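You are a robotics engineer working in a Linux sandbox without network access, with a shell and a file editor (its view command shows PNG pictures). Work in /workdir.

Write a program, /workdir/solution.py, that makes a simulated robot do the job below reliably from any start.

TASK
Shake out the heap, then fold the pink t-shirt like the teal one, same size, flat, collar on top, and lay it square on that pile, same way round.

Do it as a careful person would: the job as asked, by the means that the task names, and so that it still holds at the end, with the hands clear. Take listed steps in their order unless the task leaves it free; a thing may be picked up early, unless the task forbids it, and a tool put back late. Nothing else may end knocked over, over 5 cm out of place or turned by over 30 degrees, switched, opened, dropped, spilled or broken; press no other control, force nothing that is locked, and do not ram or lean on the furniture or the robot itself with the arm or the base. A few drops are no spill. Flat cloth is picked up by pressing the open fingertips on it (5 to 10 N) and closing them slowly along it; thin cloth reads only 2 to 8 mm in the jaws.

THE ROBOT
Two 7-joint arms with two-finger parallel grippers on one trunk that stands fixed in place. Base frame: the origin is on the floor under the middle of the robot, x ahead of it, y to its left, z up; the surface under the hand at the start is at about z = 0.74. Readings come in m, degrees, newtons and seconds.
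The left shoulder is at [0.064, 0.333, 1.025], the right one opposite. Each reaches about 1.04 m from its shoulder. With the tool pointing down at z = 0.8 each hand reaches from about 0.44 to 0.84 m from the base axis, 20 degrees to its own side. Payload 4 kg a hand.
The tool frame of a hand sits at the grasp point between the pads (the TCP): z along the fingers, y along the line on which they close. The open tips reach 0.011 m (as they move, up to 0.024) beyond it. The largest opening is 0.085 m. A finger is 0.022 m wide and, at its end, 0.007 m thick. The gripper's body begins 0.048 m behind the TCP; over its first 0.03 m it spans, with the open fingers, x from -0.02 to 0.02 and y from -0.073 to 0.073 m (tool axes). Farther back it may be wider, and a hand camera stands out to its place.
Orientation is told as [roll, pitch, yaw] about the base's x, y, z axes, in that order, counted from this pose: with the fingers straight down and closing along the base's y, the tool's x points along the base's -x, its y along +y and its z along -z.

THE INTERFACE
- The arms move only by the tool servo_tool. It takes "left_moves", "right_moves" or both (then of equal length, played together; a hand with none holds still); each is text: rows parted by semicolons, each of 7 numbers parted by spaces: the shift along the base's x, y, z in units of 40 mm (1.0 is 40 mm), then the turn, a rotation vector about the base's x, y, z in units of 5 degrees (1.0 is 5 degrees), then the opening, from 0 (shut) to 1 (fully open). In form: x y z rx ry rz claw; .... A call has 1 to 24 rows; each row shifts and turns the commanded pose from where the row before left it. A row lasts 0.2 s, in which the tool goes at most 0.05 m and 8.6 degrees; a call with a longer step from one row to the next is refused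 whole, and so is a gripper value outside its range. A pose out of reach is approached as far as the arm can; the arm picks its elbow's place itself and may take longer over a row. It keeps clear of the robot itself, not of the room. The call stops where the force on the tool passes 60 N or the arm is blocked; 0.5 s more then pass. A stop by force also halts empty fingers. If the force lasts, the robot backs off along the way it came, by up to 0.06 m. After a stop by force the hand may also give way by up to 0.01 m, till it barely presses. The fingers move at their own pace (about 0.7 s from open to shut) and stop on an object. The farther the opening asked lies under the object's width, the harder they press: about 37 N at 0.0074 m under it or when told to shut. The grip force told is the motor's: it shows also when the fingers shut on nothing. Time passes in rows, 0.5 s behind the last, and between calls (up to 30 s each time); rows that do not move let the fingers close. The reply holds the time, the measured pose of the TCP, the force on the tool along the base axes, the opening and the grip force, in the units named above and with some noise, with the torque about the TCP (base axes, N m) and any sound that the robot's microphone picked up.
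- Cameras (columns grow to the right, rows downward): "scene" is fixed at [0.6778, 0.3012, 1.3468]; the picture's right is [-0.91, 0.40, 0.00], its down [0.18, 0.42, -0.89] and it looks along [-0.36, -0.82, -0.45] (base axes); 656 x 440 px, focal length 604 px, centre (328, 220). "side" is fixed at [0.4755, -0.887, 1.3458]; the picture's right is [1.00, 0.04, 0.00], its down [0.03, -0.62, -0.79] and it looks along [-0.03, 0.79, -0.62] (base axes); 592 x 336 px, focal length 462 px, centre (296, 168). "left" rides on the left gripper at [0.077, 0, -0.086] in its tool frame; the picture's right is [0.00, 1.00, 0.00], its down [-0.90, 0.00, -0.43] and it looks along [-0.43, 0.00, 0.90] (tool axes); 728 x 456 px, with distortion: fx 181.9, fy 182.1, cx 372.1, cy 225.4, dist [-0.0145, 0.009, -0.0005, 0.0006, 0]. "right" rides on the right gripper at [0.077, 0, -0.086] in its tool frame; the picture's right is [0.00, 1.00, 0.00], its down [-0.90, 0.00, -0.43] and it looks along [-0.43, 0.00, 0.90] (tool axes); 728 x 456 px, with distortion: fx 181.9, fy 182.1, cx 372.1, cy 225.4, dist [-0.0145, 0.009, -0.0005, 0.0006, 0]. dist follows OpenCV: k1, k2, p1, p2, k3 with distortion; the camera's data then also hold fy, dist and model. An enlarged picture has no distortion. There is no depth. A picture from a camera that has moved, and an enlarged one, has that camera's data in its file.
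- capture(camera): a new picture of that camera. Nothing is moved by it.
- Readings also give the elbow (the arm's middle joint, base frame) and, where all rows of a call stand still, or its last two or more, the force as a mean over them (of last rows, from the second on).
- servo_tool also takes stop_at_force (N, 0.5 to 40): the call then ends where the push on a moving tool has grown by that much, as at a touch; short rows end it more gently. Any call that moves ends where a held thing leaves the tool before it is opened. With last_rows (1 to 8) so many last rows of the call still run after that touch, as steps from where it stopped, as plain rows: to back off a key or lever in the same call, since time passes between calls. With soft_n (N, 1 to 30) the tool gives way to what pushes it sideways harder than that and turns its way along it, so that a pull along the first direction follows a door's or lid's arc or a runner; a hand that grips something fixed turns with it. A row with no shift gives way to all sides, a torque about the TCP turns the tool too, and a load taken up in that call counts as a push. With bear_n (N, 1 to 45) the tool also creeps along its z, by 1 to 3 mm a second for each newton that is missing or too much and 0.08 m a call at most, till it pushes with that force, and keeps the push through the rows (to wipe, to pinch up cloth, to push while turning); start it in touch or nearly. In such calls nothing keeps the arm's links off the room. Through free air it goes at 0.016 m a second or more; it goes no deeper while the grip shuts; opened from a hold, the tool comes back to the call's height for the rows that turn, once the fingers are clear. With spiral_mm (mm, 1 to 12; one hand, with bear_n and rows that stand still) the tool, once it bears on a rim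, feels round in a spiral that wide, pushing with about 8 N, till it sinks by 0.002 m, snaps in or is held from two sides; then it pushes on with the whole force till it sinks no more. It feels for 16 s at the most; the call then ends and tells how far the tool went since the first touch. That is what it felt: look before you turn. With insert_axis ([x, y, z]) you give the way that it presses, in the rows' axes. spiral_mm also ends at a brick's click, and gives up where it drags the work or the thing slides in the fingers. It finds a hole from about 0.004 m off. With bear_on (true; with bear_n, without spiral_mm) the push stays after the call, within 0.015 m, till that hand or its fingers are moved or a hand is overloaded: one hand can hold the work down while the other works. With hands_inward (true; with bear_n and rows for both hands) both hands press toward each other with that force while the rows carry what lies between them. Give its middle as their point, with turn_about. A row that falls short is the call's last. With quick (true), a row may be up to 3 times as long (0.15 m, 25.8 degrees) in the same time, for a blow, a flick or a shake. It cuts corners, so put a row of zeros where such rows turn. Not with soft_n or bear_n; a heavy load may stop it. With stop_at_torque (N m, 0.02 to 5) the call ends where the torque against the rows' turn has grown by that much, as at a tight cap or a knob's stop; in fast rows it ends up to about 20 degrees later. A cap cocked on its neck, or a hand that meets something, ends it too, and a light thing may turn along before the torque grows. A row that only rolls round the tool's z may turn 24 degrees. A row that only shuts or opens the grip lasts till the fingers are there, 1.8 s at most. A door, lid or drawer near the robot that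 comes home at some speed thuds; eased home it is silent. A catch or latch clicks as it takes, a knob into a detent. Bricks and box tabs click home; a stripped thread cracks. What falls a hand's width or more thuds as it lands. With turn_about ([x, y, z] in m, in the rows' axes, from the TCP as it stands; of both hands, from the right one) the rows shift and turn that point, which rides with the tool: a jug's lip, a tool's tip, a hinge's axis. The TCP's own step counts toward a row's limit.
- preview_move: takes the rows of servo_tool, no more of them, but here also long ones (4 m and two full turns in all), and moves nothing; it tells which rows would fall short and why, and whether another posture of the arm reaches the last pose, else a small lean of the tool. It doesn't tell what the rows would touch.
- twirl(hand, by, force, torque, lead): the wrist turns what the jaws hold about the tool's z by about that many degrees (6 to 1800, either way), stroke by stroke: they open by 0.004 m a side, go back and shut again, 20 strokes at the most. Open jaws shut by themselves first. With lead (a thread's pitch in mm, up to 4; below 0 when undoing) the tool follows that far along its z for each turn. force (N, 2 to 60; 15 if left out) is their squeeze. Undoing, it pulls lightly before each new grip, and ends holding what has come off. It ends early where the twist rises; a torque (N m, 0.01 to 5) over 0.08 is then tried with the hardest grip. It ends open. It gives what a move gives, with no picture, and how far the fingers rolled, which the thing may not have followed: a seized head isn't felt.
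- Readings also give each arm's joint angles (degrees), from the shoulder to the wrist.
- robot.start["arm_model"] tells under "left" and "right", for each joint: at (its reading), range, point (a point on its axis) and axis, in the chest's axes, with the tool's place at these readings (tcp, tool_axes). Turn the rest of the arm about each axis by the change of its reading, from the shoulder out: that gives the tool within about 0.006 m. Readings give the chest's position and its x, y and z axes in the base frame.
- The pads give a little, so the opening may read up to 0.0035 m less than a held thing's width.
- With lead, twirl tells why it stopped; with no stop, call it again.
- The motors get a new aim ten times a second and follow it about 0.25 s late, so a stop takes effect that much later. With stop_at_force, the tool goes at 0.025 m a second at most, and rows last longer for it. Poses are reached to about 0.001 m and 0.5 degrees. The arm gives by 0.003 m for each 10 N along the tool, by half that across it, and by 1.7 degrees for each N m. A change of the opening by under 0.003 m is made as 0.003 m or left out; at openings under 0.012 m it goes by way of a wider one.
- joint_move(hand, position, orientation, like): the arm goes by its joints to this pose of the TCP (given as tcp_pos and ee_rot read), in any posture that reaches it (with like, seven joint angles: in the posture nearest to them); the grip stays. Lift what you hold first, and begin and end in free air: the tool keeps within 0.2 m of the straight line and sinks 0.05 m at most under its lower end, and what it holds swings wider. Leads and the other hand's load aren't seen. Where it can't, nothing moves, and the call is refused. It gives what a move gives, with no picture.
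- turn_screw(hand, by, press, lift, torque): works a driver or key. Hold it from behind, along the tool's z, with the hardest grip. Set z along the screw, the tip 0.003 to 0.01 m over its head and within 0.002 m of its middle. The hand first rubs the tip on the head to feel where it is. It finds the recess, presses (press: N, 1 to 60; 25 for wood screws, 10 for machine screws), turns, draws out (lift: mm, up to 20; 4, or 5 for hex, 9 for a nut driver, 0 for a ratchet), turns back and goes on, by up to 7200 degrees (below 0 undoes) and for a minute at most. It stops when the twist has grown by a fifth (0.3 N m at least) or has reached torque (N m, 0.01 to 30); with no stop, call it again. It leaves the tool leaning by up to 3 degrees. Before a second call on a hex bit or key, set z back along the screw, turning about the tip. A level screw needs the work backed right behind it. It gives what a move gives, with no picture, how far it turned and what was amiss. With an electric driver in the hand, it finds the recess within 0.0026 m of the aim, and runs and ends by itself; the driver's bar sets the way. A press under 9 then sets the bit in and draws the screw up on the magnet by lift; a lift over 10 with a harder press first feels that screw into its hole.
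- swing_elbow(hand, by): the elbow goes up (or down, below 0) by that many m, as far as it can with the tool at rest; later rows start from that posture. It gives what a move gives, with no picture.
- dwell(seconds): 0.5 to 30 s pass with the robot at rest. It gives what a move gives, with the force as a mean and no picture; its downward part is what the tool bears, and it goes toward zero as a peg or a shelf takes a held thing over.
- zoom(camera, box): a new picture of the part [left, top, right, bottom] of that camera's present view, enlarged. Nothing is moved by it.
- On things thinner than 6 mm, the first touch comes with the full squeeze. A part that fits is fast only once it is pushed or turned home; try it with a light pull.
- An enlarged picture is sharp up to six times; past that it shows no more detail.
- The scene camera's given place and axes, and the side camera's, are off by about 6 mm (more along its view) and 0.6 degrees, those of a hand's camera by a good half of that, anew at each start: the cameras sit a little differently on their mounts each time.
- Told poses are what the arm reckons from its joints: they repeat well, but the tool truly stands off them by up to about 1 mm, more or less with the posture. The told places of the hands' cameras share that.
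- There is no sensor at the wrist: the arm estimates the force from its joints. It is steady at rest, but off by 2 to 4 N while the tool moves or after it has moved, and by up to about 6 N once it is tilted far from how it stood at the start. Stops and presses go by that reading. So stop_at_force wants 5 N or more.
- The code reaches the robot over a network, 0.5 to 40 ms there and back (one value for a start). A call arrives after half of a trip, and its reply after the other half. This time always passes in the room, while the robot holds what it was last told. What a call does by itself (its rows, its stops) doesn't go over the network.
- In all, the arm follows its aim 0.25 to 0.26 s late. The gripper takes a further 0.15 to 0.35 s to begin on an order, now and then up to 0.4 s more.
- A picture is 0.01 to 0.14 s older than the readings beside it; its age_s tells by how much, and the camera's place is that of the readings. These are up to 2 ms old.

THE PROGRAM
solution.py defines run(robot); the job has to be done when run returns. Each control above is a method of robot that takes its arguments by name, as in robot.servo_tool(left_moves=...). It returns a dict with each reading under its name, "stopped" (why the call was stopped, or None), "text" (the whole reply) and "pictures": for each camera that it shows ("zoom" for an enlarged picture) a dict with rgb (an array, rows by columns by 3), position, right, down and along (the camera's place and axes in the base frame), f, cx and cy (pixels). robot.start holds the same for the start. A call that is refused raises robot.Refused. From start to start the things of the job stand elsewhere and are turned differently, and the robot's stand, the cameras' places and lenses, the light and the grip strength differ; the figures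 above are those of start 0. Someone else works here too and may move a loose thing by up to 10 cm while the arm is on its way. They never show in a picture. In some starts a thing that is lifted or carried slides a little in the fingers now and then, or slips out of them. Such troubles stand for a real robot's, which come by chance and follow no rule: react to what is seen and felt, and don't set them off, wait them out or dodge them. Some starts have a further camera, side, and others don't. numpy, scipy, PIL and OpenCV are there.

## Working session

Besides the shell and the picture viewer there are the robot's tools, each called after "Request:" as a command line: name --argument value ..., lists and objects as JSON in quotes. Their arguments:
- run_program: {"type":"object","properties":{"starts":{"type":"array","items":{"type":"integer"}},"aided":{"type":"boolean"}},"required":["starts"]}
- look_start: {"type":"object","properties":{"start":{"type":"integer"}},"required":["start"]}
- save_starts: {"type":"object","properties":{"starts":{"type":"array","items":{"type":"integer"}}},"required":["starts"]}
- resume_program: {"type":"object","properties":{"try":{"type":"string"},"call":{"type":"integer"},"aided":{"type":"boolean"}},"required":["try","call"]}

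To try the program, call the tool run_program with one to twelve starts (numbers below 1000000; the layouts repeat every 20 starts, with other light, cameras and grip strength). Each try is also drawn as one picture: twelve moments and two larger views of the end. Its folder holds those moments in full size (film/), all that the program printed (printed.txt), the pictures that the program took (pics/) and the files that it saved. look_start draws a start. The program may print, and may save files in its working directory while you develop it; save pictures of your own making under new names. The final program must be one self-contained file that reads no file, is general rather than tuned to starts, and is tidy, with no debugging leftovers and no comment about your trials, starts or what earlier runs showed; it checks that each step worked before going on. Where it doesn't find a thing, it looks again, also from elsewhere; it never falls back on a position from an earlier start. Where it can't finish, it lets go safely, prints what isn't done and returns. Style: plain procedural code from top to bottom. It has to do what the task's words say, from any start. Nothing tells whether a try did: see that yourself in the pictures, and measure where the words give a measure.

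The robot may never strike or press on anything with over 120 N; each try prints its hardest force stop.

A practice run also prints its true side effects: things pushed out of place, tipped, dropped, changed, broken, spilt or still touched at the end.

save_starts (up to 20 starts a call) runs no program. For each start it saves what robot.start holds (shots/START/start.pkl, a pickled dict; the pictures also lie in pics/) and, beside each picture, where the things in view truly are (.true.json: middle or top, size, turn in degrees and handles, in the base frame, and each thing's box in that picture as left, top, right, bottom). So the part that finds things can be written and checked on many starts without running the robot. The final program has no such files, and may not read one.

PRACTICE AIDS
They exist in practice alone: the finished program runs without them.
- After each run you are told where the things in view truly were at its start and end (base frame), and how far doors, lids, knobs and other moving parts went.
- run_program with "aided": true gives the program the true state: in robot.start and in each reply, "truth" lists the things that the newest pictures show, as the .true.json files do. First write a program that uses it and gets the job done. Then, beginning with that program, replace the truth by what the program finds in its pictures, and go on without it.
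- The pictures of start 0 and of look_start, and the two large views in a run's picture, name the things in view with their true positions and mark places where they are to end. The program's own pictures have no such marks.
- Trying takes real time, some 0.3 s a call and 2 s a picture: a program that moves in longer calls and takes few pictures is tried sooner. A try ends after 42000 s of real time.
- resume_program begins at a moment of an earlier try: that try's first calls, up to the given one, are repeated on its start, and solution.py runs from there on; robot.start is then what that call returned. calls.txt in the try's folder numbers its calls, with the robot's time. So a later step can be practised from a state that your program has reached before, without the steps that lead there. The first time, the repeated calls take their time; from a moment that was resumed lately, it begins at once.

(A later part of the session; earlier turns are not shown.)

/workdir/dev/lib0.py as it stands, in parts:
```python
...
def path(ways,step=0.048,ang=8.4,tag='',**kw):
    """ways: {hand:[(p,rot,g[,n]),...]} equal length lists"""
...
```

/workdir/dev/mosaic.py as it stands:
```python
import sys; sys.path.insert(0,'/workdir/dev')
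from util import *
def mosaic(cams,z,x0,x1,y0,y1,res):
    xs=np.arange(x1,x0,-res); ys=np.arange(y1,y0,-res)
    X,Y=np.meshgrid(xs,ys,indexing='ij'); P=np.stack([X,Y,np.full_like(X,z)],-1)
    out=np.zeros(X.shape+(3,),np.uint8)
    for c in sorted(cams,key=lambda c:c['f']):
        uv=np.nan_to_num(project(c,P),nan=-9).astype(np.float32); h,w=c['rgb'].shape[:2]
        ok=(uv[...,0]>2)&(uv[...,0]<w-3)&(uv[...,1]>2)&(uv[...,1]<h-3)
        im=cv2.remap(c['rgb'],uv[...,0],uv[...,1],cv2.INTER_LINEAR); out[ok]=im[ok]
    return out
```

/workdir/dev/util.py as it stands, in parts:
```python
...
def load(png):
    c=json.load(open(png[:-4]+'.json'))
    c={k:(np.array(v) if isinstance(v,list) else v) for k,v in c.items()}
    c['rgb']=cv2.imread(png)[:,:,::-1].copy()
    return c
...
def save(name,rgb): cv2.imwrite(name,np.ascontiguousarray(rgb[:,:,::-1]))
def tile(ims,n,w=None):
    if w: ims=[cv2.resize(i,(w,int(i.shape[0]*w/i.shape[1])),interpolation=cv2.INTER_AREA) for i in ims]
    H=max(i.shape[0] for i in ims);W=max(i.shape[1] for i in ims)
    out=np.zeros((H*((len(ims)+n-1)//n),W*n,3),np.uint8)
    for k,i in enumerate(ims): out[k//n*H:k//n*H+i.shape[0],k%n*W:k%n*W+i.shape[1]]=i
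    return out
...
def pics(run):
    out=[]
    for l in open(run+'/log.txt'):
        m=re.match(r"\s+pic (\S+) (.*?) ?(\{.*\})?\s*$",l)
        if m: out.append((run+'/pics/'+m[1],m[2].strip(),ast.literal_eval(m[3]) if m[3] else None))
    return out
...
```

View /workdir/view/a.png

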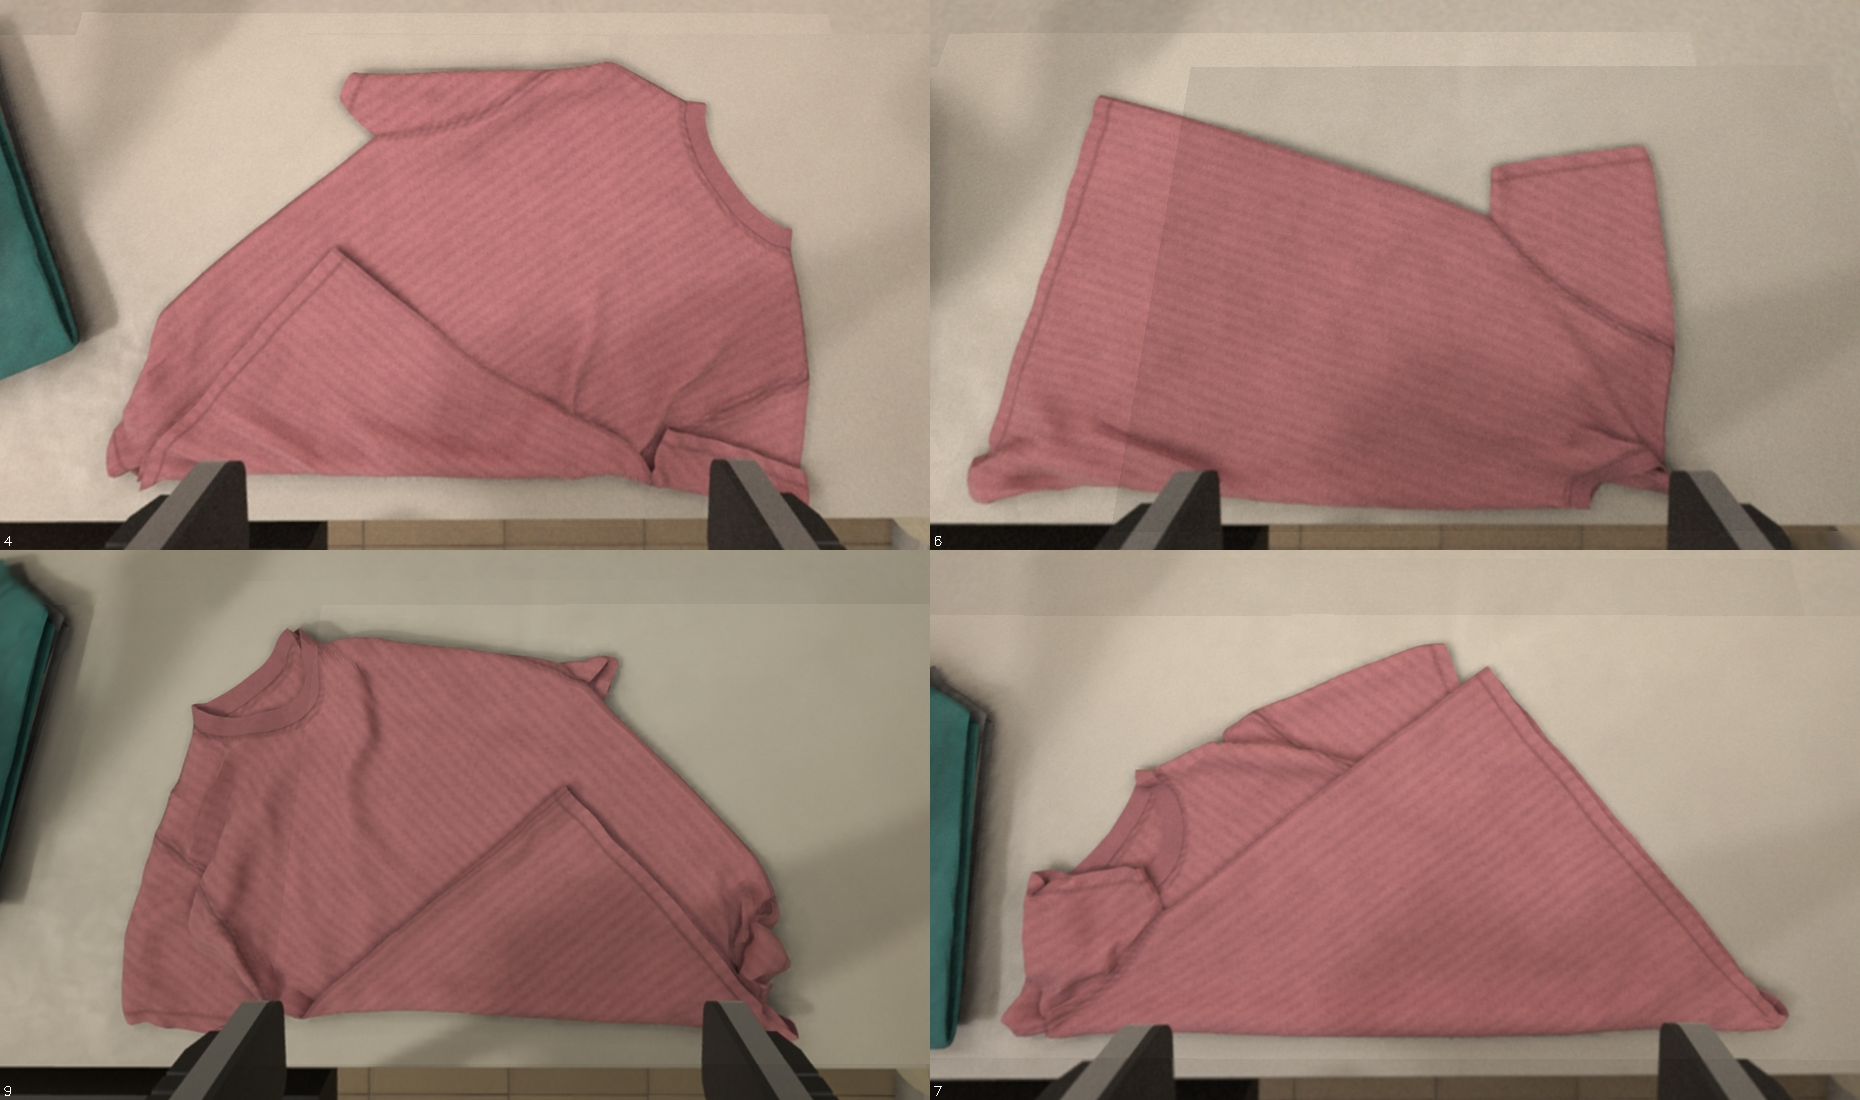

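```bash
cd /workdir; for k in 0 2 3 4 5 6 7 9 10 11; do grep -A2 'shut' runs/005_start$k/log.txt | grep -v SHORT | grep -v pic | grep -v '^--' | sed -E 's/\[[-0-9., ]*\] \[[-0-9., ]*\] F/F/; s/ q\[.*//' | grep -v 'lift\|spread' | tr '\n' ' ' | sed 's/  */ /g; s/\[P/\n[P/g; s/\[pair/\n[pair/g'; echo; done | cut -c1-200
python3 - <<'E'
import pickle,json,glob,numpy as np
st=pickle.load(open('shots/0/start.pkl','rb'))
for h in('left','right'): print(h,st['arm_model'][h]['range'])
for k in range(20):
    for f in sorted(glob.glob(f'shots/{k}/pics/*.true.json')):
        t=json.load(open(f)); t=t['things'] if isinstance(t,dict) else t
        p=[x for x in t if 'teal' in x['name']]
        if p:
            p=p[0]; a=np.radians(p['yaw']+90); R=np.array([[np.cos(a),-np.sin(a)],[np.sin(a),np.cos(a)]])
            c=np.array(p['centre'][:2]); print(k,c,p['yaw'],p.get('size'),'near-right',(c+R@[-.186,-.143]).round(2),'far-right',(c+R@[.186,-.143]).round(2),'near-left',(c+R@[-.186,.143]).round(2),'far-left',(c+R@[.186,.143]).round(2)); break
E
cat runs/005_start6/calls.txt | cut -c1-150 | head -30
```

```text
[shut 1r] real 405 sim 21.1 (+3.4) r:F[-0.4, 3.8, 3.7] w0.0129 g33.8 
[P1 shut 1r] real 159 sim 42.3 (+2.5) r:F[-2.3, 1.6, 10.6] w0.0039 g36.9 
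[P2 shut 1r] real 330 sim 61.7 (+2.3) l:F[-4.2, 0.6, 14.1] w0.0104 g34.1 
[pair shut 1r] real 5 sim 84.6 (+1.9) l:F[0.1, -0.7, 0.3] w0.0 g29.7 r:F[-0.8, 2.3, -2.0] w0.0 g29.5 [again shut 7r] real 5 sim 88.7 (+1.4) l:F[8.7, 17.8, 29.0] w0.0725 g0.0 r:F[-9.8, -16.6, -28.4] w0
[shut 1r] real 250 sim 20.0 (+2.8) r:F[0.5, -0.2, 0.8] w0.0096 g44.1 
[P1 shut 1r] real 388 sim 44.4 (+5.5) r:F[-0.6, 4.1, 14.3] w0.0069 g15.4 
[P2 shut 1r] real 340 sim 59.9 (+5.6) l:F[-0.6, 0.8, 7.3] w0.0069 g21.6 
[pair shut 1r] real 392 sim 83.3 (+5.5) l:F[-0.9, -0.6, 10.5] w0.0092 g35.8 r:F[-3.2, 4.2, 15.9] w0.0053 g7.9 
[shut 1r] real 419 sim 19.8 (+2.9) r:F[-0.2, 0.5, 6.0] w0.0123 g21.9 
[P1 shut 3r] real 187 sim 41.3 (+2.9) r:F[-0.3, 0.6, 13.4] w0.0081 g14.9 
[P2 shut 3r] real 216 sim 54.7 (+3.1) l:F[3.4, 0.2, 10.6] w0.006 g13.8 
[pair shut 3r] real 304 sim 77.2 (+4.3) l:F[-9.2, 12.1, 9.6] w0.0027 g22.2 r:F[9.6, -10.7, 14.5] w0.0045 g22.3 
[shut 1r] real 281 sim 19.2 (+2.5) r:F[-0.8, 1.8, 2.5] w0.0092 g28.5 
[P1 shut 1r] real 342 sim 42.7 (+5.5) r:F[-2.2, 1.3, 13.5] w0.0072 g7.4 
[P2 shut 1r] real 124 sim 58.5 (+2.1) l:F[-2.3, 1.5, 6.7] w0.0072 g18.1 
[pair shut 1r] real 174 sim 79.4 (+2.5) l:F[2.0, -2.4, 6.5] w0.0075 g25.1 r:F[-3.7, 7.5, 18.4] w0.0052 g18.8 
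[shut 1r] real 357 sim 22.1 (+4.0) r:F[0.2, 0.8, 2.0] w0.0082 g40.1 
[P1 shut 3r] real 371 sim 50.0 (+7.5) r:F[-2.4, 1.0, 9.9] w0.0061 g4.7 
[P2 shut 3r] real 362 sim 70.9 (+7.3) l:F[0.2, -1.2, 9.3] w0.0065 g6.7 
[pair shut 3r] real 233 sim 92.5 (+3.3) l:F[0.7, 0.0, 8.5] w0.0037 g40.9 r:F[-0.2, -2.0, 20.8] w0.0054 g27.3 
[shut 1r] real 304 sim 20.1 (+2.7) r:F[-0.6, 0.8, 3.0] w0.0076 g28.1 
[P1 shut 1r] real 271 sim 45.1 (+5.5) r:F[0.7, 2.1, 10.2] w0.0071 g9.1 
[P2 shut 1r] real 300 sim 61.8 (+5.6) l:F[-1.2, 0.6, 9.3] w0.0076 g11.1 
[pair shut 1r] real 253 sim 82.1 (+3.5) l:F[0.6, -1.1, 8.5] w0.0053 g32.0 r:F[0.1, 0.8, 11.8] w0.0055 g21.6 
[shut 1r] real 308 sim 20.5 (+2.9) r:F[0.4, 0.0, 4.2] w0.0084 g37.8 
[P1 shut 3r] real 245 sim 44.9 (+4.0) r:F[1.8, 0.6, 10.1] w0.0036 g39.7 
[P2 shut 3r] real 278 sim 59.4 (+4.5) l:F[-1.2, 1.5, 11.7] w0.0045 g40.7 
[pair shut 3r] real 230 sim 80.9 (+3.3) l:F[1.0, 0.0, 11.8] w0.0076 g23.4 r:F[0.1, 0.2, 8.7] w0.0036 g40.0 
[shut 1r] real 289 sim 19.5 (+2.5) r:F[2.9, 3.3, 7.6] w0.0084 g36.6 
[P1 shut 3r] real 143 sim 42.1 (+3.3) r:F[1.2, 2.5, 8.0] w0.0048 g44.0 
[P2 shut 3r] real 473 sim 65.7 (+7.2) l:F[-1.3, -0.1, 5.6] w0.0028 g20.9 
[pair shut 3r] real 233 sim 85.9 (+3.2) l:F[-0.3, 1.4, 7.9] w0.0031 g43.6 r:F[0.5, 1.8, 19.2] w0.0059 g30.7 
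[shut 1r] real 282 sim 19.9 (+3.0) r:F[-0.5, -0.1, 0.6] w0.0092 g23.6 
[P1 shut 1r] real 307 sim 45.5 (+5.5) r:F[-1.8, 0.6, 10.7] w0.004 g6.0 
[P2 shut 1r] real 154 sim 59.5 (+2.9) l:F[-0.7, -0.1, 6.8] w0.0044 g23.4 
[pair shut 1r] real 556 sim 85.2 (+5.5) l:F[-2.3, 0.0, 13.4] w0.0068 g11.9 r:F[0.0, 0.2, 26.3] w0.01 g21.4 
[shut 1r] real 311 sim 20.0 (+3.2) r:F[-0.2, 3.9, 1.4] w0.0106 g37.0 
[P1 shut 3r] real 406 sim 47.8 (+7.3) r:F[-0.4, 2.1, 8.7] w0.005 g5.7 
[P2 shut 3r] real 214 sim 61.1 (+3.1) l:F[1.1, 0.8, 6.7] w0.0083 g33.9 
[pair shut 3r] real 510 sim 87.0 (+7.4) l:F[-0.7, 0.9, 12.6] w0.0036 g40.7 r:F[-1.0, 0.4, 8.4] w0.0056 g4.3 
left [[-175.0, 175.0], [-126.0, 126.0], [-175.0, 175.0], [2.0, 145.0], [-175.0, 175.0], [-117.0, 117.0], [-175.0, 175.0]]
right [[-175.0, 175.0], [-126.0, 126.0], [-175.0, 175.0], [2.0, 145.0], [-175.0, 175.0], [-117.0, 117.0], [-175.0, 175.0]]
0 [ 0.568 -0.032] -89.0 [0.286, 0.372, 0.02] near-right [ 0.38 -0.18] far-right [ 0.76 -0.17] near-left [0.38 0.11] far-left [0.75 0.11]
1 [ 0.497 -0.03 ] -98.0 [0.286, 0.372, 0.02] near-right [ 0.29 -0.15] far-right [ 0.66 -0.2 ] near-left [0.33 0.14] far-left [0.7  0.09]
2 [ 0.552 -0.091] -67.0 [0.286, 0.372, 0.02] near-right [ 0.44 -0.3 ] far-right [ 0.78 -0.15] near-left [ 0.32 -0.03] far-left [0.67 0.11]
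3 [ 0.526 -0.01 ] -104.0 [0.286, 0.372, 0.02] near-right [ 0.31 -0.1 ] far-right [ 0.67 -0.19] near-left [0.38 0.17] far-left [0.74 0.08]
4 [ 0.497 -0.068] -70.0 [0.286, 0.372, 0.02] near-right [ 0.37 -0.27] far-right [ 0.72 -0.14] near-left [0.27 0.  ] far-left [0.62 0.13]
5 [ 0.526 -0.003] -83.0 [0.286, 0.372, 0.02] near-right [ 0.36 -0.17] far-right [ 0.73 -0.12] near-left [0.32 0.12] far-left [0.69 0.16]
6 [0.488 0.023] -92.0 [0.286, 0.372, 0.02] near-right [ 0.3  -0.11] far-right [ 0.67 -0.13] near-left [0.31 0.17] far-left [0.68 0.16]
7 [ 0.425 -0.076] -94.0 [0.286, 0.372, 0.02] near-right [ 0.23 -0.21] far-right [ 0.6  -0.23] near-left [0.25 0.08] far-left [0.62 0.05]
8 [ 0.485 -0.056] -84.0 [0.286, 0.372, 0.02] near-right [ 0.31 -0.22] far-right [ 0.68 -0.18] near-left [0.29 0.07] far-left [0.66 0.11]
9 [ 0.55  -0.046] -103.0 [0.286, 0.372, 0.02] near-right [ 0.34 -0.14] far-right [ 0.7  -0.23] near-left [0.4  0.14] far-left [0.76 0.05]
10 [ 0.539 -0.011] -78.0 [0.286, 0.372, 0.02] near-right [ 0.39 -0.19] far-right [ 0.75 -0.11] near-left [0.33 0.09] far-left [0.69 0.17]
11 [ 0.485 -0.059] -78.0 [0.286, 0.372, 0.02] near-right [ 0.33 -0.24] far-right [ 0.7  -0.16] near-left [0.27 0.04] far-left [0.64 0.12]
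12 [ 0.455 -0.013] -90.0 [0.286, 0.372, 0.02] near-right [ 0.27 -0.16] far-right [ 0.64 -0.16] near-left [0.27 0.13] far-left [0.64 0.13]
13 [ 0.582 -0.086] -84.0 [0.286, 0.372, 0.02] near-right [ 0.41 -0.25] far-right [ 0.78 -0.21] near-left [0.38 0.04] far-left [0.75 0.08]
14 [ 0.557 -0.047] -70.0 [0.286, 0.372, 0.02] near-right [ 0.43 -0.24] far-right [ 0.78 -0.12] near-left [0.33 0.02] far-left [0.68 0.15]
15 [ 0.542 -0.03 ] -101.0 [0.286, 0.372, 0.02] near-right [ 0.33 -0.13] far-right [ 0.7  -0.21] near-left [0.39 0.15] far-left [0.75 0.07]
16 [0.508 0.05 ] -89.0 [0.286, 0.372, 0.02] near-right [ 0.32 -0.1 ] far-right [ 0.7  -0.09] near-left [0.32 0.19] far-left [0.69 0.2 ]
17 [0.578 0.038] -88.0 [0.286, 0.372, 0.02] near-right [ 0.4  -0.11] far-right [ 0.77 -0.1 ] near-left [0.39 0.17] far-left [0.76 0.19]
18 [ 0.54  -0.057] -73.0 [0.286, 0.372, 0.02] near-right [ 0.4  -0.25] far-right [ 0.76 -0.14] near-left [0.32 0.03] far-left [0.68 0.13]
19 [0.511 0.013] -92.0 [0.286, 0.372, 0.02] near-right [ 0.32 -0.12] far-right [ 0.69 -0.14] near-left [0.33 0.16] far-left [0.7  0.15]
1 7.8 s joint_move
2 15.5 s joint_move
3 15.5 s capture
4 17.4 s servo_tool
5 20.1 s servo_tool
6 22.0 s servo_tool
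7 24.2 s servo_tool
8 24.2 s capture
9 24.2 s zoom
10 27.5 s servo_tool
11 30.0 s servo_tool
12 31.1 s servo_tool
13 33.7 s servo_tool
14 33.7 s capture
15 33.8 s capture
16 33.8 s zoom
17 33.8 s capture
18 33.9 s zoom
19 33.9 s capture
20 33.9 s zoom
21 36.1 s servo_tool
22 38.7 s servo_tool
23 39.6 s servo_tool
24 45.1 s servo_tool
25 45.1 s capture
26 48.5 s servo_tool
27 49.5 s dwell
28 49.5 s capture
29 49.5 s zoom
30 53.4 s servo_tool
```

```bash
cd /workdir; cat > /tmp/v.py <<'E'
import sys; sys.path.insert(0,'/workdir/dev')
from util import *
ims=[cv2.imread(f'runs/005_start6/{p}')[:,:,::-1] for p in ['pics/049_scene.png','pics/074_scene.png','pics/052_left.png','pics/068_left.png']]
save('view/a.png',tile(ims,2))
E
python3 /tmp/v.py; ls runs/005_start6/film
```

```text
00_0s.png
01_8s.png
02_22s.png
03_28s.png
04_40s.png
05_45s.png
06_62s.png
07_65s.png
08_78s.png
09_84s.png
10_93s.png
11_98s.png
```

View /workdir/runs/005_start6/film.png

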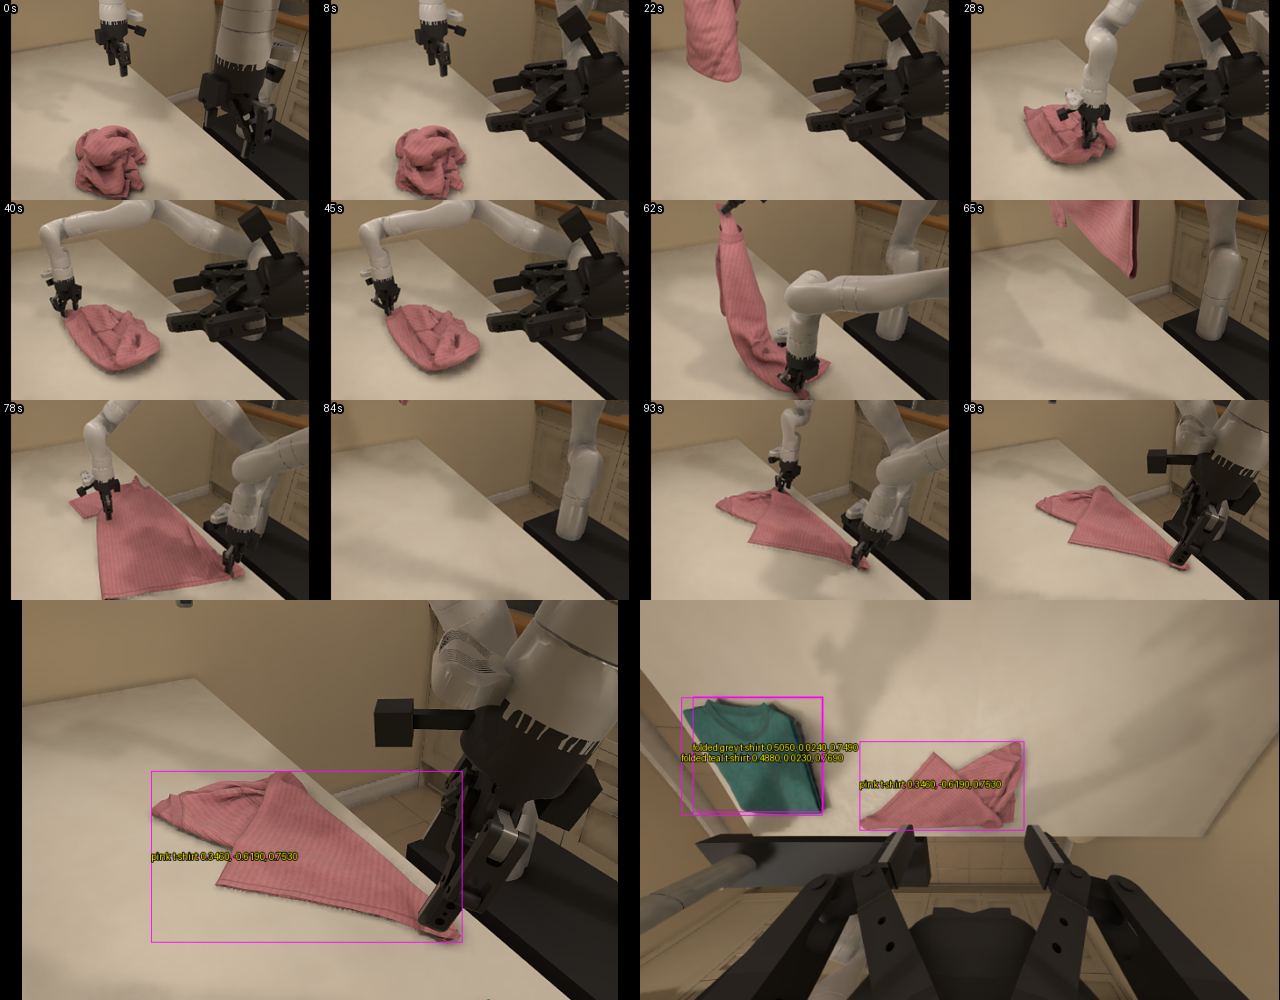

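```bash
cd /workdir; cat > /tmp/v.py <<'E'
import sys; sys.path.insert(0,'/workdir/dev')
from mosaic import *
k=6
ps=[p for p in pics(f'runs/005_start{k}') if p[1]=='diag' and 'left' not in p[0]]
cams=[load(p[0]) for p in ps]
im=mosaic(cams[-1:],0.745,0.17,0.72,-1.08,-0.15,0.001)
g=np.log(im.astype(np.float32).sum(2)+10)
p=g[220:420,330:530]; p=p-cv2.GaussianBlur(p,(0,0),10); p*=np.outer(np.hanning(200),np.hanning(200))
F=np.abs(np.fft.fftshift(np.fft.fft2(p,(800,800))))
for _ in range(6):
    i=np.unravel_index(F.argmax(),F.shape); f=(np.array(i)-400)/800; print(1/np.hypot(*f),np.degrees(np.arctan2(*f)),F[i]/1e4*2)
    F[i[0]-8:i[0]+9,i[1]-8:i[1]+9]=0
h=g-cv2.GaussianBlur(g,(0,0),8)
save('view/a.png',np.repeat(cv2.resize(np.clip(128+h*1500,0,255).astype(np.uint8),None,fx=1.6,fy=1.6)[...,None],3,2))
E
python3 /tmp/v.py
```

```text
12.711229671343247 -72.42874122167758 0.01979132
12.711229671343247 107.57125877832243 0.01979132
52.52257314388902 -23.198590513648185 0.0050089555
52.52257314388902 156.80140948635182 0.0050089555
66.20847108818944 -155.55604521958347 0.004182987
66.20847108818944 24.443954780416536 0.004182987
```

View /workdir/view/a.png

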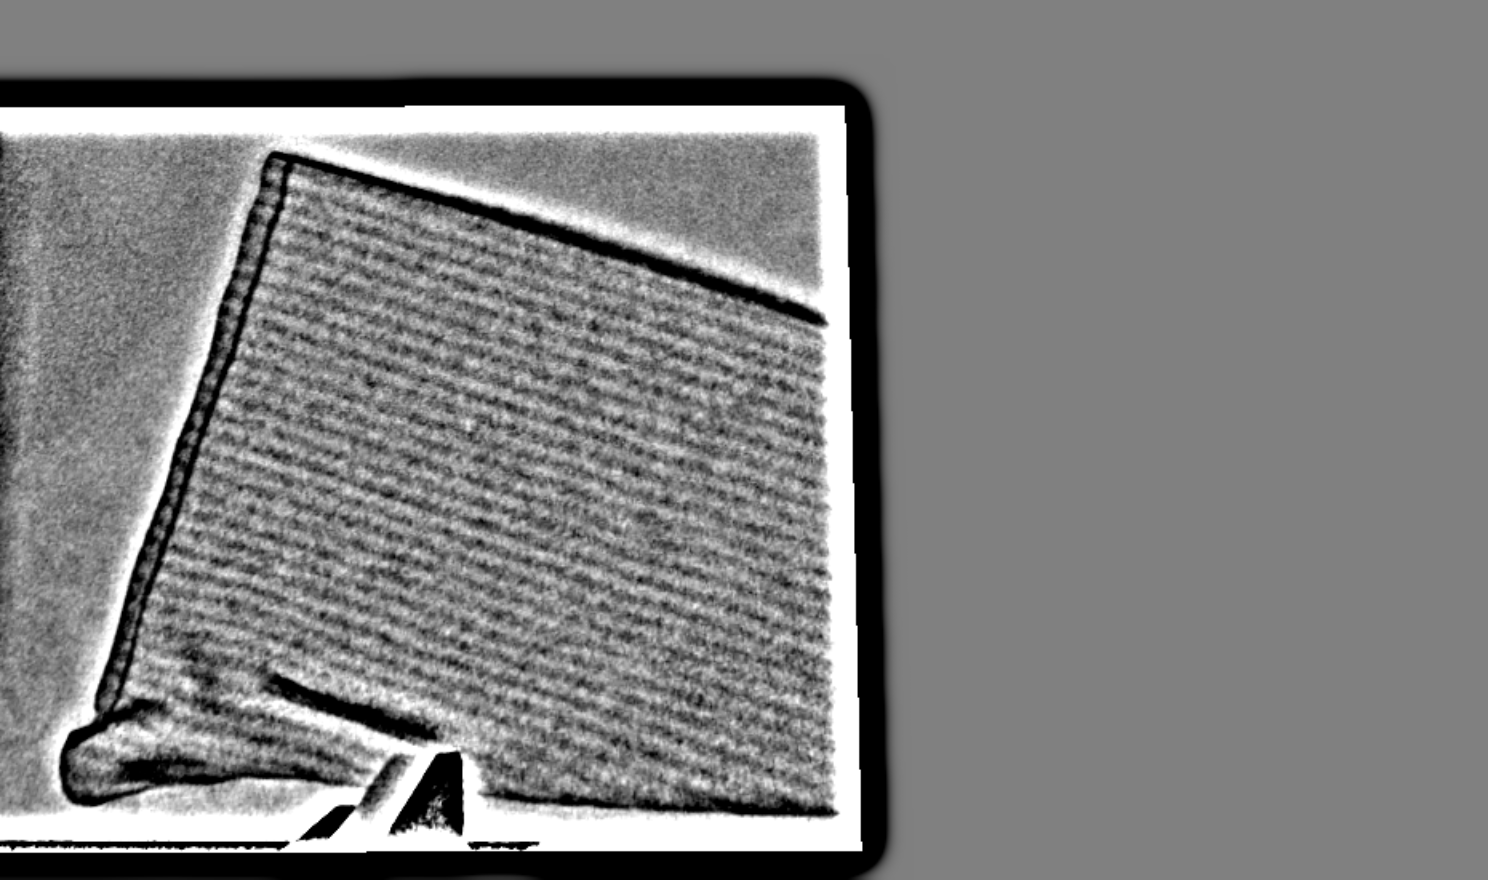

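```bash
cd /workdir; cat > dev/see.py <<'E'
import numpy as np, cv2
RES=0.002; X0,Y0=0.10,-1.36; NX,NY=450,830
GX,GY=np.meshgrid(X0+RES*np.arange(NX),Y0+RES*np.arange(NY),indexing='ij')
GRID=GX+1j*GY
def project(c,P):
    d=np.asarray(P,float)-c['position']
    z=d@c['along']; z=np.where(z>1e-3,z,np.nan)
    x=d@c['right']/z; y=d@c['down']/z
    if c.get('dist') is not None:
        k1,k2,p1,p2,k3=c['dist']; r2=x*x+y*y; r2=np.where(r2>7,np.nan,r2)
        s=1+k1*r2+k2*r2*r2+k3*r2**3
        x,y=x*s+2*p1*x*y+p2*(r2+2*x*x), y*s+p1*(r2+2*y*y)+2*p2*x*y
    return np.stack([c['f']*x+c['cx'],c.get('fy',c['f'])*y+c['cy']],-1)
def plan_view(pics,z):
    P=np.dstack([GX,GY,np.full_like(GX,z)]); view=None
    for c in pics:
        uv=np.nan_to_num(project(c,P),nan=-9).astype(np.float32); h,w=c['rgb'].shape[:2]
        ok=(uv[...,0]>2)&(uv[...,0]<w-3)&(uv[...,1]>2)&(uv[...,1]<h-3)
        im=cv2.remap(cv2.GaussianBlur(c['rgb'].astype(np.float32),(0,0),0.3+c['f']/1500),uv[...,0],uv[...,1],cv2.INTER_LINEAR)
        if view is None: view=im
        elif ok.any(): view[ok]=im[ok]*np.median((view[ok]+1)/(im[ok]+1),axis=0)
    return view
def blur(a,s): return cv2.GaussianBlur(a.astype(np.float32),(0,0),s)
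def biggest(m):
    n,l,st,_=cv2.connectedComponentsWithStats(m.astype(np.uint8))
    return l==1+np.argmax(st[1:,4]) if n>1 else np.zeros(m.shape,bool)
def is_pink(rgb):
    f=blur(rgb,0.6)+4
    rg=np.log(f[...,0]/f[...,1]); gb=np.log(f[...,1]/f[...,2])
    return (rg-gb>0.2)&(rg>0.25)&(gb<0.3)&(rg<1.0)&(f[...,0]>35)
def is_teal(rgb):
    f=blur(rgb,0.6)+4
    return (np.log(f[...,1]/f[...,0])>0.2)&(f[...,1]>25)
def solid(m):
    m=biggest(cv2.morphologyEx(m.astype(np.uint8),cv2.MORPH_CLOSE,np.ones((3,3),np.uint8)))
    out=np.zeros(m.shape,np.uint8)
    cv2.drawContours(out,cv2.findContours(m.astype(np.uint8),cv2.RETR_EXTERNAL,cv2.CHAIN_APPROX_SIMPLE)[0],-1,1,-1)
    return out>0
def depth_in(m):
    m=m.astype(np.uint8)
    return RES*(cv2.distanceTransform(m,cv2.DIST_L2,5)-cv2.distanceTransform(1-m,cv2.DIST_L2,5)+0.5-m)
def slope(a):
    gx,gy=np.gradient(a); return gx+1j*gy
def cblur(z,s): return blur(z.real,s)+1j*blur(z.imag,s)
def unit(z): return z/(np.abs(z)+1e-12)
def at(a,z):
    return a[np.clip(((z.real-X0)/RES+0.5).astype(int),0,NX-1),np.clip(((z.imag-Y0)/RES+0.5).astype(int),0,NY-1)]
def features(view):
    mask=solid(is_pink(view)); depth=depth_in(mask); inner=depth>0.005
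    g=np.log(view.sum(2)+10)
    fine=(blur(g,0.8)-blur(g*inner,3)/(blur(inner,3)+1e-6))*inner
    s=slope(np.clip(fine,-0.02,0.02)); s=s*s*inner
    stripes=-cblur(s,6)/(blur(np.abs(s),6)+1e-9)
    gx,gy=np.gradient(blur(g,0.9)); gxx,gxy=np.gradient(gx); gyy=np.gradient(gy)[1]
    ridge=(gxx-gyy)+2j*gxy
    dark=np.clip((gxx+gyy+np.abs(ridge))/2,0,None)*(depth>0.006)
    return dict(view=view,mask=mask,depth=depth,normal=-unit(slope(blur(depth,3))),stripes=stripes,dark=dark,ridge=unit(ridge),fine=fine)
def show(a,x0=0.12,x1=0.85,y0=-1.15,y1=-0.1):
    return np.ascontiguousarray(a[int((x0-X0)/RES):int((x1-X0)/RES),int((y0-Y0)/RES):int((y1-Y0)/RES)][::-1,::-1])
E
cat > /tmp/v.py <<'E'
import sys,pickle; sys.path.insert(0,'/workdir/dev')
import util; from see import *
ims=[];D={}
for k in [0,2,3,4,5,6,7,9,10,11]:
  for tag in('diag','final'):
    ps=[p for p in util.pics(f'runs/005_start{k}') if p[1]==tag and 'left' not in p[0]]
    cams=[util.load(p[0]) for p in ps]; cams=cams[:1]+[c for c in cams if c['f']>200]
    D[k,tag]=(plan_view(cams,0.744),ps[0][2])
pickle.dump(D,open('/tmp/views.pkl','wb'))
for k in [4,6,9,11]:
    F=features(D[k,'diag'][0]); z=F['stripes']
    hsv=np.dstack([(np.angle(z)%(2*np.pi))/2/np.pi*179,np.full(z.shape,255),np.clip(abs(z),0,1)*255*F['mask']]).astype(np.uint8)
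    ims+=[show(np.clip(F['view'],0,255).astype(np.uint8)),show(cv2.cvtColor(hsv,cv2.COLOR_HSV2RGB)),show(np.repeat(np.clip(F['dark']*5000,0,255).astype(np.uint8)[...,None],3,2))]
util.save('view/a.png',util.tile(ims,3))
E
time python3 /tmp/v.py
```

```text
real	0m10.080s
user	0m8.186s
sys	0m2.538s
```

View /workdir/view/a.png

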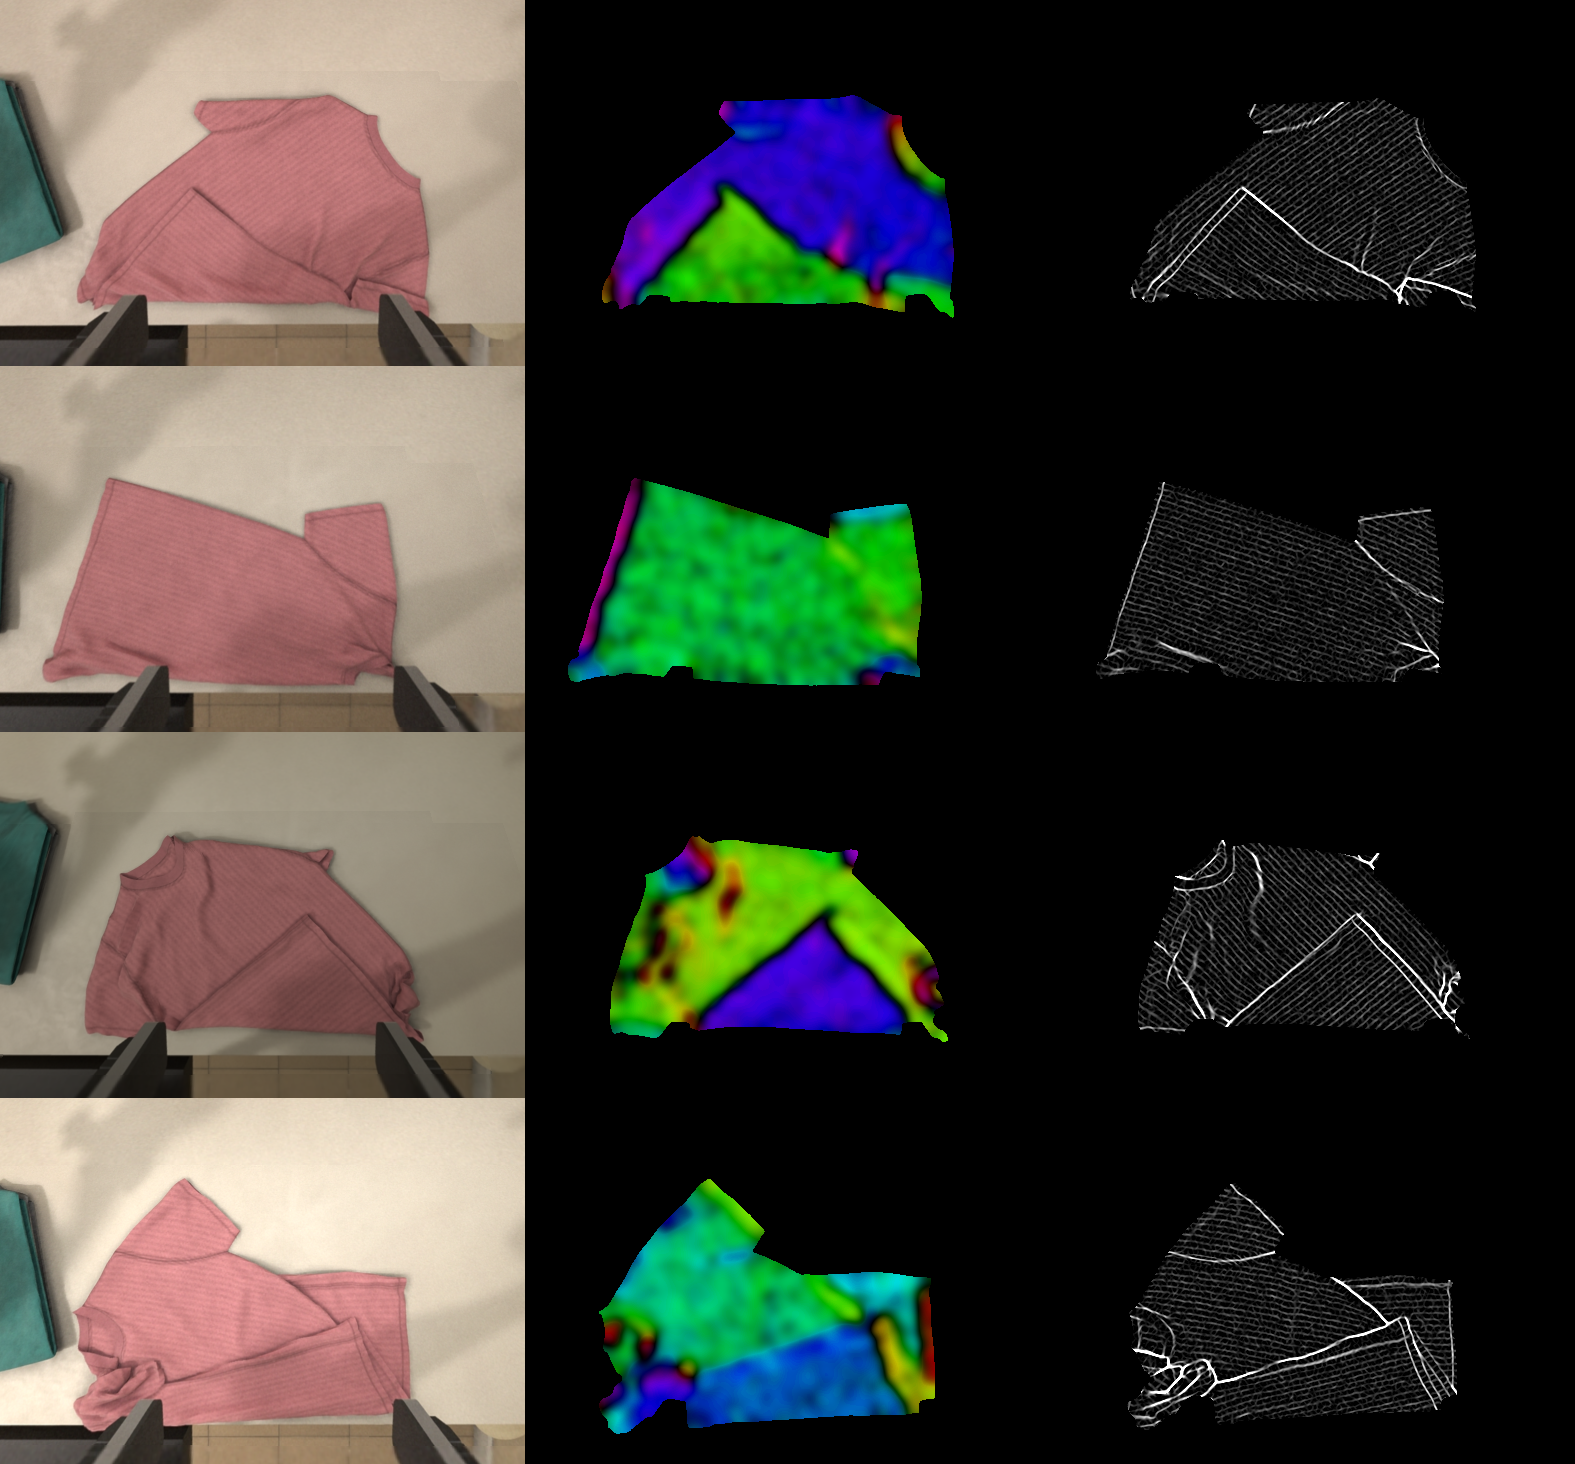

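```bash
cd /workdir; cat > dev/fit.py <<'E'
from see import *
# shirt: real part along the length from the hem, imaginary part sideways from the middle
HEM,ARMPIT,CUFF,TIP,SHOULDER,NECK,COLLAR,NAPE=0+.247j,.409+.247j,.395+.297j,.534+.362j,.621+.183j,.660+.091j,.676+.077j,.657+0j
def chain(pts,step):
    P=[];N=[]
    for a,b in zip(pts,pts[1:]):
        n=max(1,round(abs(b-a)/step)); P+=list(a+(b-a)*(np.arange(n)+.5)/n); N+=[1j*unit(b-a)]*n
    P,N=np.array(P),np.array(N); return np.r_[P,P.conj()],np.r_[N,N.conj()]
def stencil(half):
    m=np.zeros((NX,NY),np.uint8); p=np.r_[half,np.conj(half)[::-1]]-PAD
    cv2.fillPoly(m,[np.round(np.c_[p.imag-Y0,p.real-X0]/RES).astype(np.int32)],1); return depth_in(m>0)
PAD=-0.2+0.55j
BODY=stencil([HEM,ARMPIT,SHOULDER,NECK,COLLAR,NAPE])
WHOLE=stencil([HEM,ARMPIT,CUFF,TIP,SHOULDER,NECK,COLLAR,NAPE])
LOOSE=stencil([HEM,.3+.247j,.3+.33j,.55+.38j,.68+.33j,COLLAR,NAPE])
_g=(GRID[::16,::16]+PAD).ravel(); INSIDE=_g[at(BODY,_g-PAD)>0.005]
RIM,RIM_OUT=chain([0j,HEM,ARMPIT,CUFF,TIP,SHOULDER,NECK,COLLAR,.66+.04j,NAPE],0.02)
STITCH,_=chain([.015+0j,.015+.24j],0.02)
def line_maps(F):
    strong=np.clip((F['dark']-0.012)/0.012,0,1); maps=[]
    across=np.clip((F['dark']-0.008)/0.010,0,1)*((F['ridge']*unit(cblur(F['stripes'],14)).conj()).real>0.3)
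    for k in range(12):
        d=(-F['ridge']*np.exp(-2j*np.pi*k/12)).real>0.7
        m=cv2.morphologyEx(np.clip(2*blur(np.maximum(strong*(F['dark']>0.025),across)*d,1.5),0,1),cv2.MORPH_DILATE,np.ones((7,7)))
        maps.append(blur(m,3))
    F['lines']=np.stack(maps,-1)
def line_at(F,z,along):
    k=np.round(np.angle(along*along)/(2*np.pi)*12).astype(int)%12
    return F['lines'][np.clip(((z.real-X0)/RES+0.5).astype(int),0,NX-1),np.clip(((z.imag-Y0)/RES+0.5).astype(int),0,NY-1),k]
def mirror(z,fold): 
    p,n=fold; return p-n*n*np.conj(z-p)
def place(q,t,r,fold):
    z=t+r*q; over=((z-fold[0])*np.conj(fold[1])).real<0
    return np.where(over,mirror(z,fold),z),over
def judge(F,t,r,fold,tol,parts=False):
    t,r=t[:,None],r[:,None]; n=fold[1]
    z,_=place(INSIDE,t,r,fold); spill=np.clip(-at(F['depth'],z)/0.03-0.2,0,1).sum(1)*0.032**2
    s=F['spots']; st=at(F['stripes'],s); best=-1
    for w,axis in((s,r),(mirror(s,fold),n*n*np.conj(r))):
        q=(w-t)/r-PAD; like=np.clip((unit(st)*np.conj(axis*axis)).real-0.6,0,1)/0.4
        best=np.maximum(best,np.where(at(WHOLE,q)>-0.01,like,np.clip(at(LOOSE,q)/0.03,-1,0)))
    cover=best.sum(1)*0.032**2
    z,over=place(RIM,t,r,fold); out=np.where(over,-n*n*np.conj(r*RIM_OUT),r*RIM_OUT)
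    edge=np.exp(-(at(F['depth'],z)/tol)**2)*np.clip((at(F['normal'],z)*np.conj(out)).real-0.8,0,1)/0.2
    rim=np.maximum(edge,0.7*line_at(F,z,1j*out)*(at(F['depth'],z)>0.02)).sum(1)*0.02
    z,over=place(STITCH,t,r,fold); hem=line_at(F,z,1j*np.where(over,n*n*np.conj(r),r)).sum(1)*0.02
    if parts: return cover[0],spill[0],rim[0],hem[0]
    return 5*cover-10*spill+0.6*rim+0.6*hem
def fit(F,fold):
    line_maps(F); F['spots']=GRID[::16,::16][F['mask'][::16,::16]]
    st=F['stripes'][F['depth']>0.015]; a=np.arange(0,np.pi,np.pi/60)
    votes=np.array([((unit(st[::20])*np.exp(-2j*x)).real>0.9).sum() for x in a]); main=a[votes.argmax()]
    mid=F['spots'].mean(); g=np.arange(-0.27,0.28,0.03); shift=(g[:,None]+1j*g).ravel(); found=[]
    for r in np.exp(1j*(main+np.radians([-7,0,7,173,180,187]))):
        t=mid+shift-0.35*r; s=judge(F,t,np.full(len(t),r),fold,0.025)
        for _ in range(2):
            i=s.argmax(); found.append((t[i],r)); s[abs(t-t[i])<0.09]=-9
    d=np.array([(a+1j*b,c) for a in(-1,0,1) for b in(-1,0,1) for c in(-1,0,1)]); out=[]
    for t,r in found:
        for step in(.016,.016,.008,.008,.004,.004,.002):
            rs=r*np.exp(3j*step*d[:,1]); ts=t+0.35*(r-rs)+step*d[:,0]
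            s=judge(F,ts,rs,fold,0.015); t,r=ts[s.argmax()],rs[s.argmax()]
        out.append((s.max(),t,r))
    return sorted(out,key=lambda o:-o[0])
def draw(F,t,r,fold,text='',pts=()):
    im=np.clip(F['view'],0,255).astype(np.uint8)
    q=chain([0j,HEM,ARMPIT,CUFF,TIP,SHOULDER,NECK,COLLAR,.66+.04j,NAPE],0.006)[0]
    z,over=place(q,t,r,fold)
    for p,o in zip(z,over): cv2.circle(im,(int((p.imag-Y0)/RES),int((p.real-X0)/RES)),1,(0,160,0) if o else (0,0,255),-1)
    for p in pts: cv2.circle(im,(int((p.imag-Y0)/RES),int((p.real-X0)/RES)),5,(255,255,0),2)
    im=show(im)
    for i,s in enumerate(text.split('\n')): cv2.putText(im,s,(3,14+16*i),0,0.48,(0,0,0),1)
    return im
E
cat > /tmp/v.py <<'E'
import sys,pickle,time; sys.path.insert(0,'/workdir/dev')
import util; from fit import *
D=pickle.load(open('/tmp/views.pkl','rb')); ims=[]
for key in [(k,'diag') for k in (0,2,3,4,5,6,7,9,11)]+[(6,'final'),(9,'final'),(11,'final')]:
    t0=time.time(); F=features(D[key][0]); p=GRID[F['mask']]
    fold=(np.percentile(p.real,2.0)-0.003+0j,1+0j)
    o=fit(F,fold); s,t,r=o[0]; alt=max([x[0] for x in o if (x[2]/r).real<0])
    ims.append(draw(F,t,r,fold,f'{key} {s:.2f} alt {alt:.2f} area {F["mask"].sum()*RES**2:.3f} {time.time()-t0:.1f}s\n'+' '.join(f'{v:.3f}' for v in judge(F,np.array([t]),np.array([r]),fold,.015,True))))
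util.save('view/a.png',util.tile(ims,3))
E
time python3 /tmp/v.py
```

```text
real	0m8.810s
user	0m8.289s
sys	0m0.636s
```

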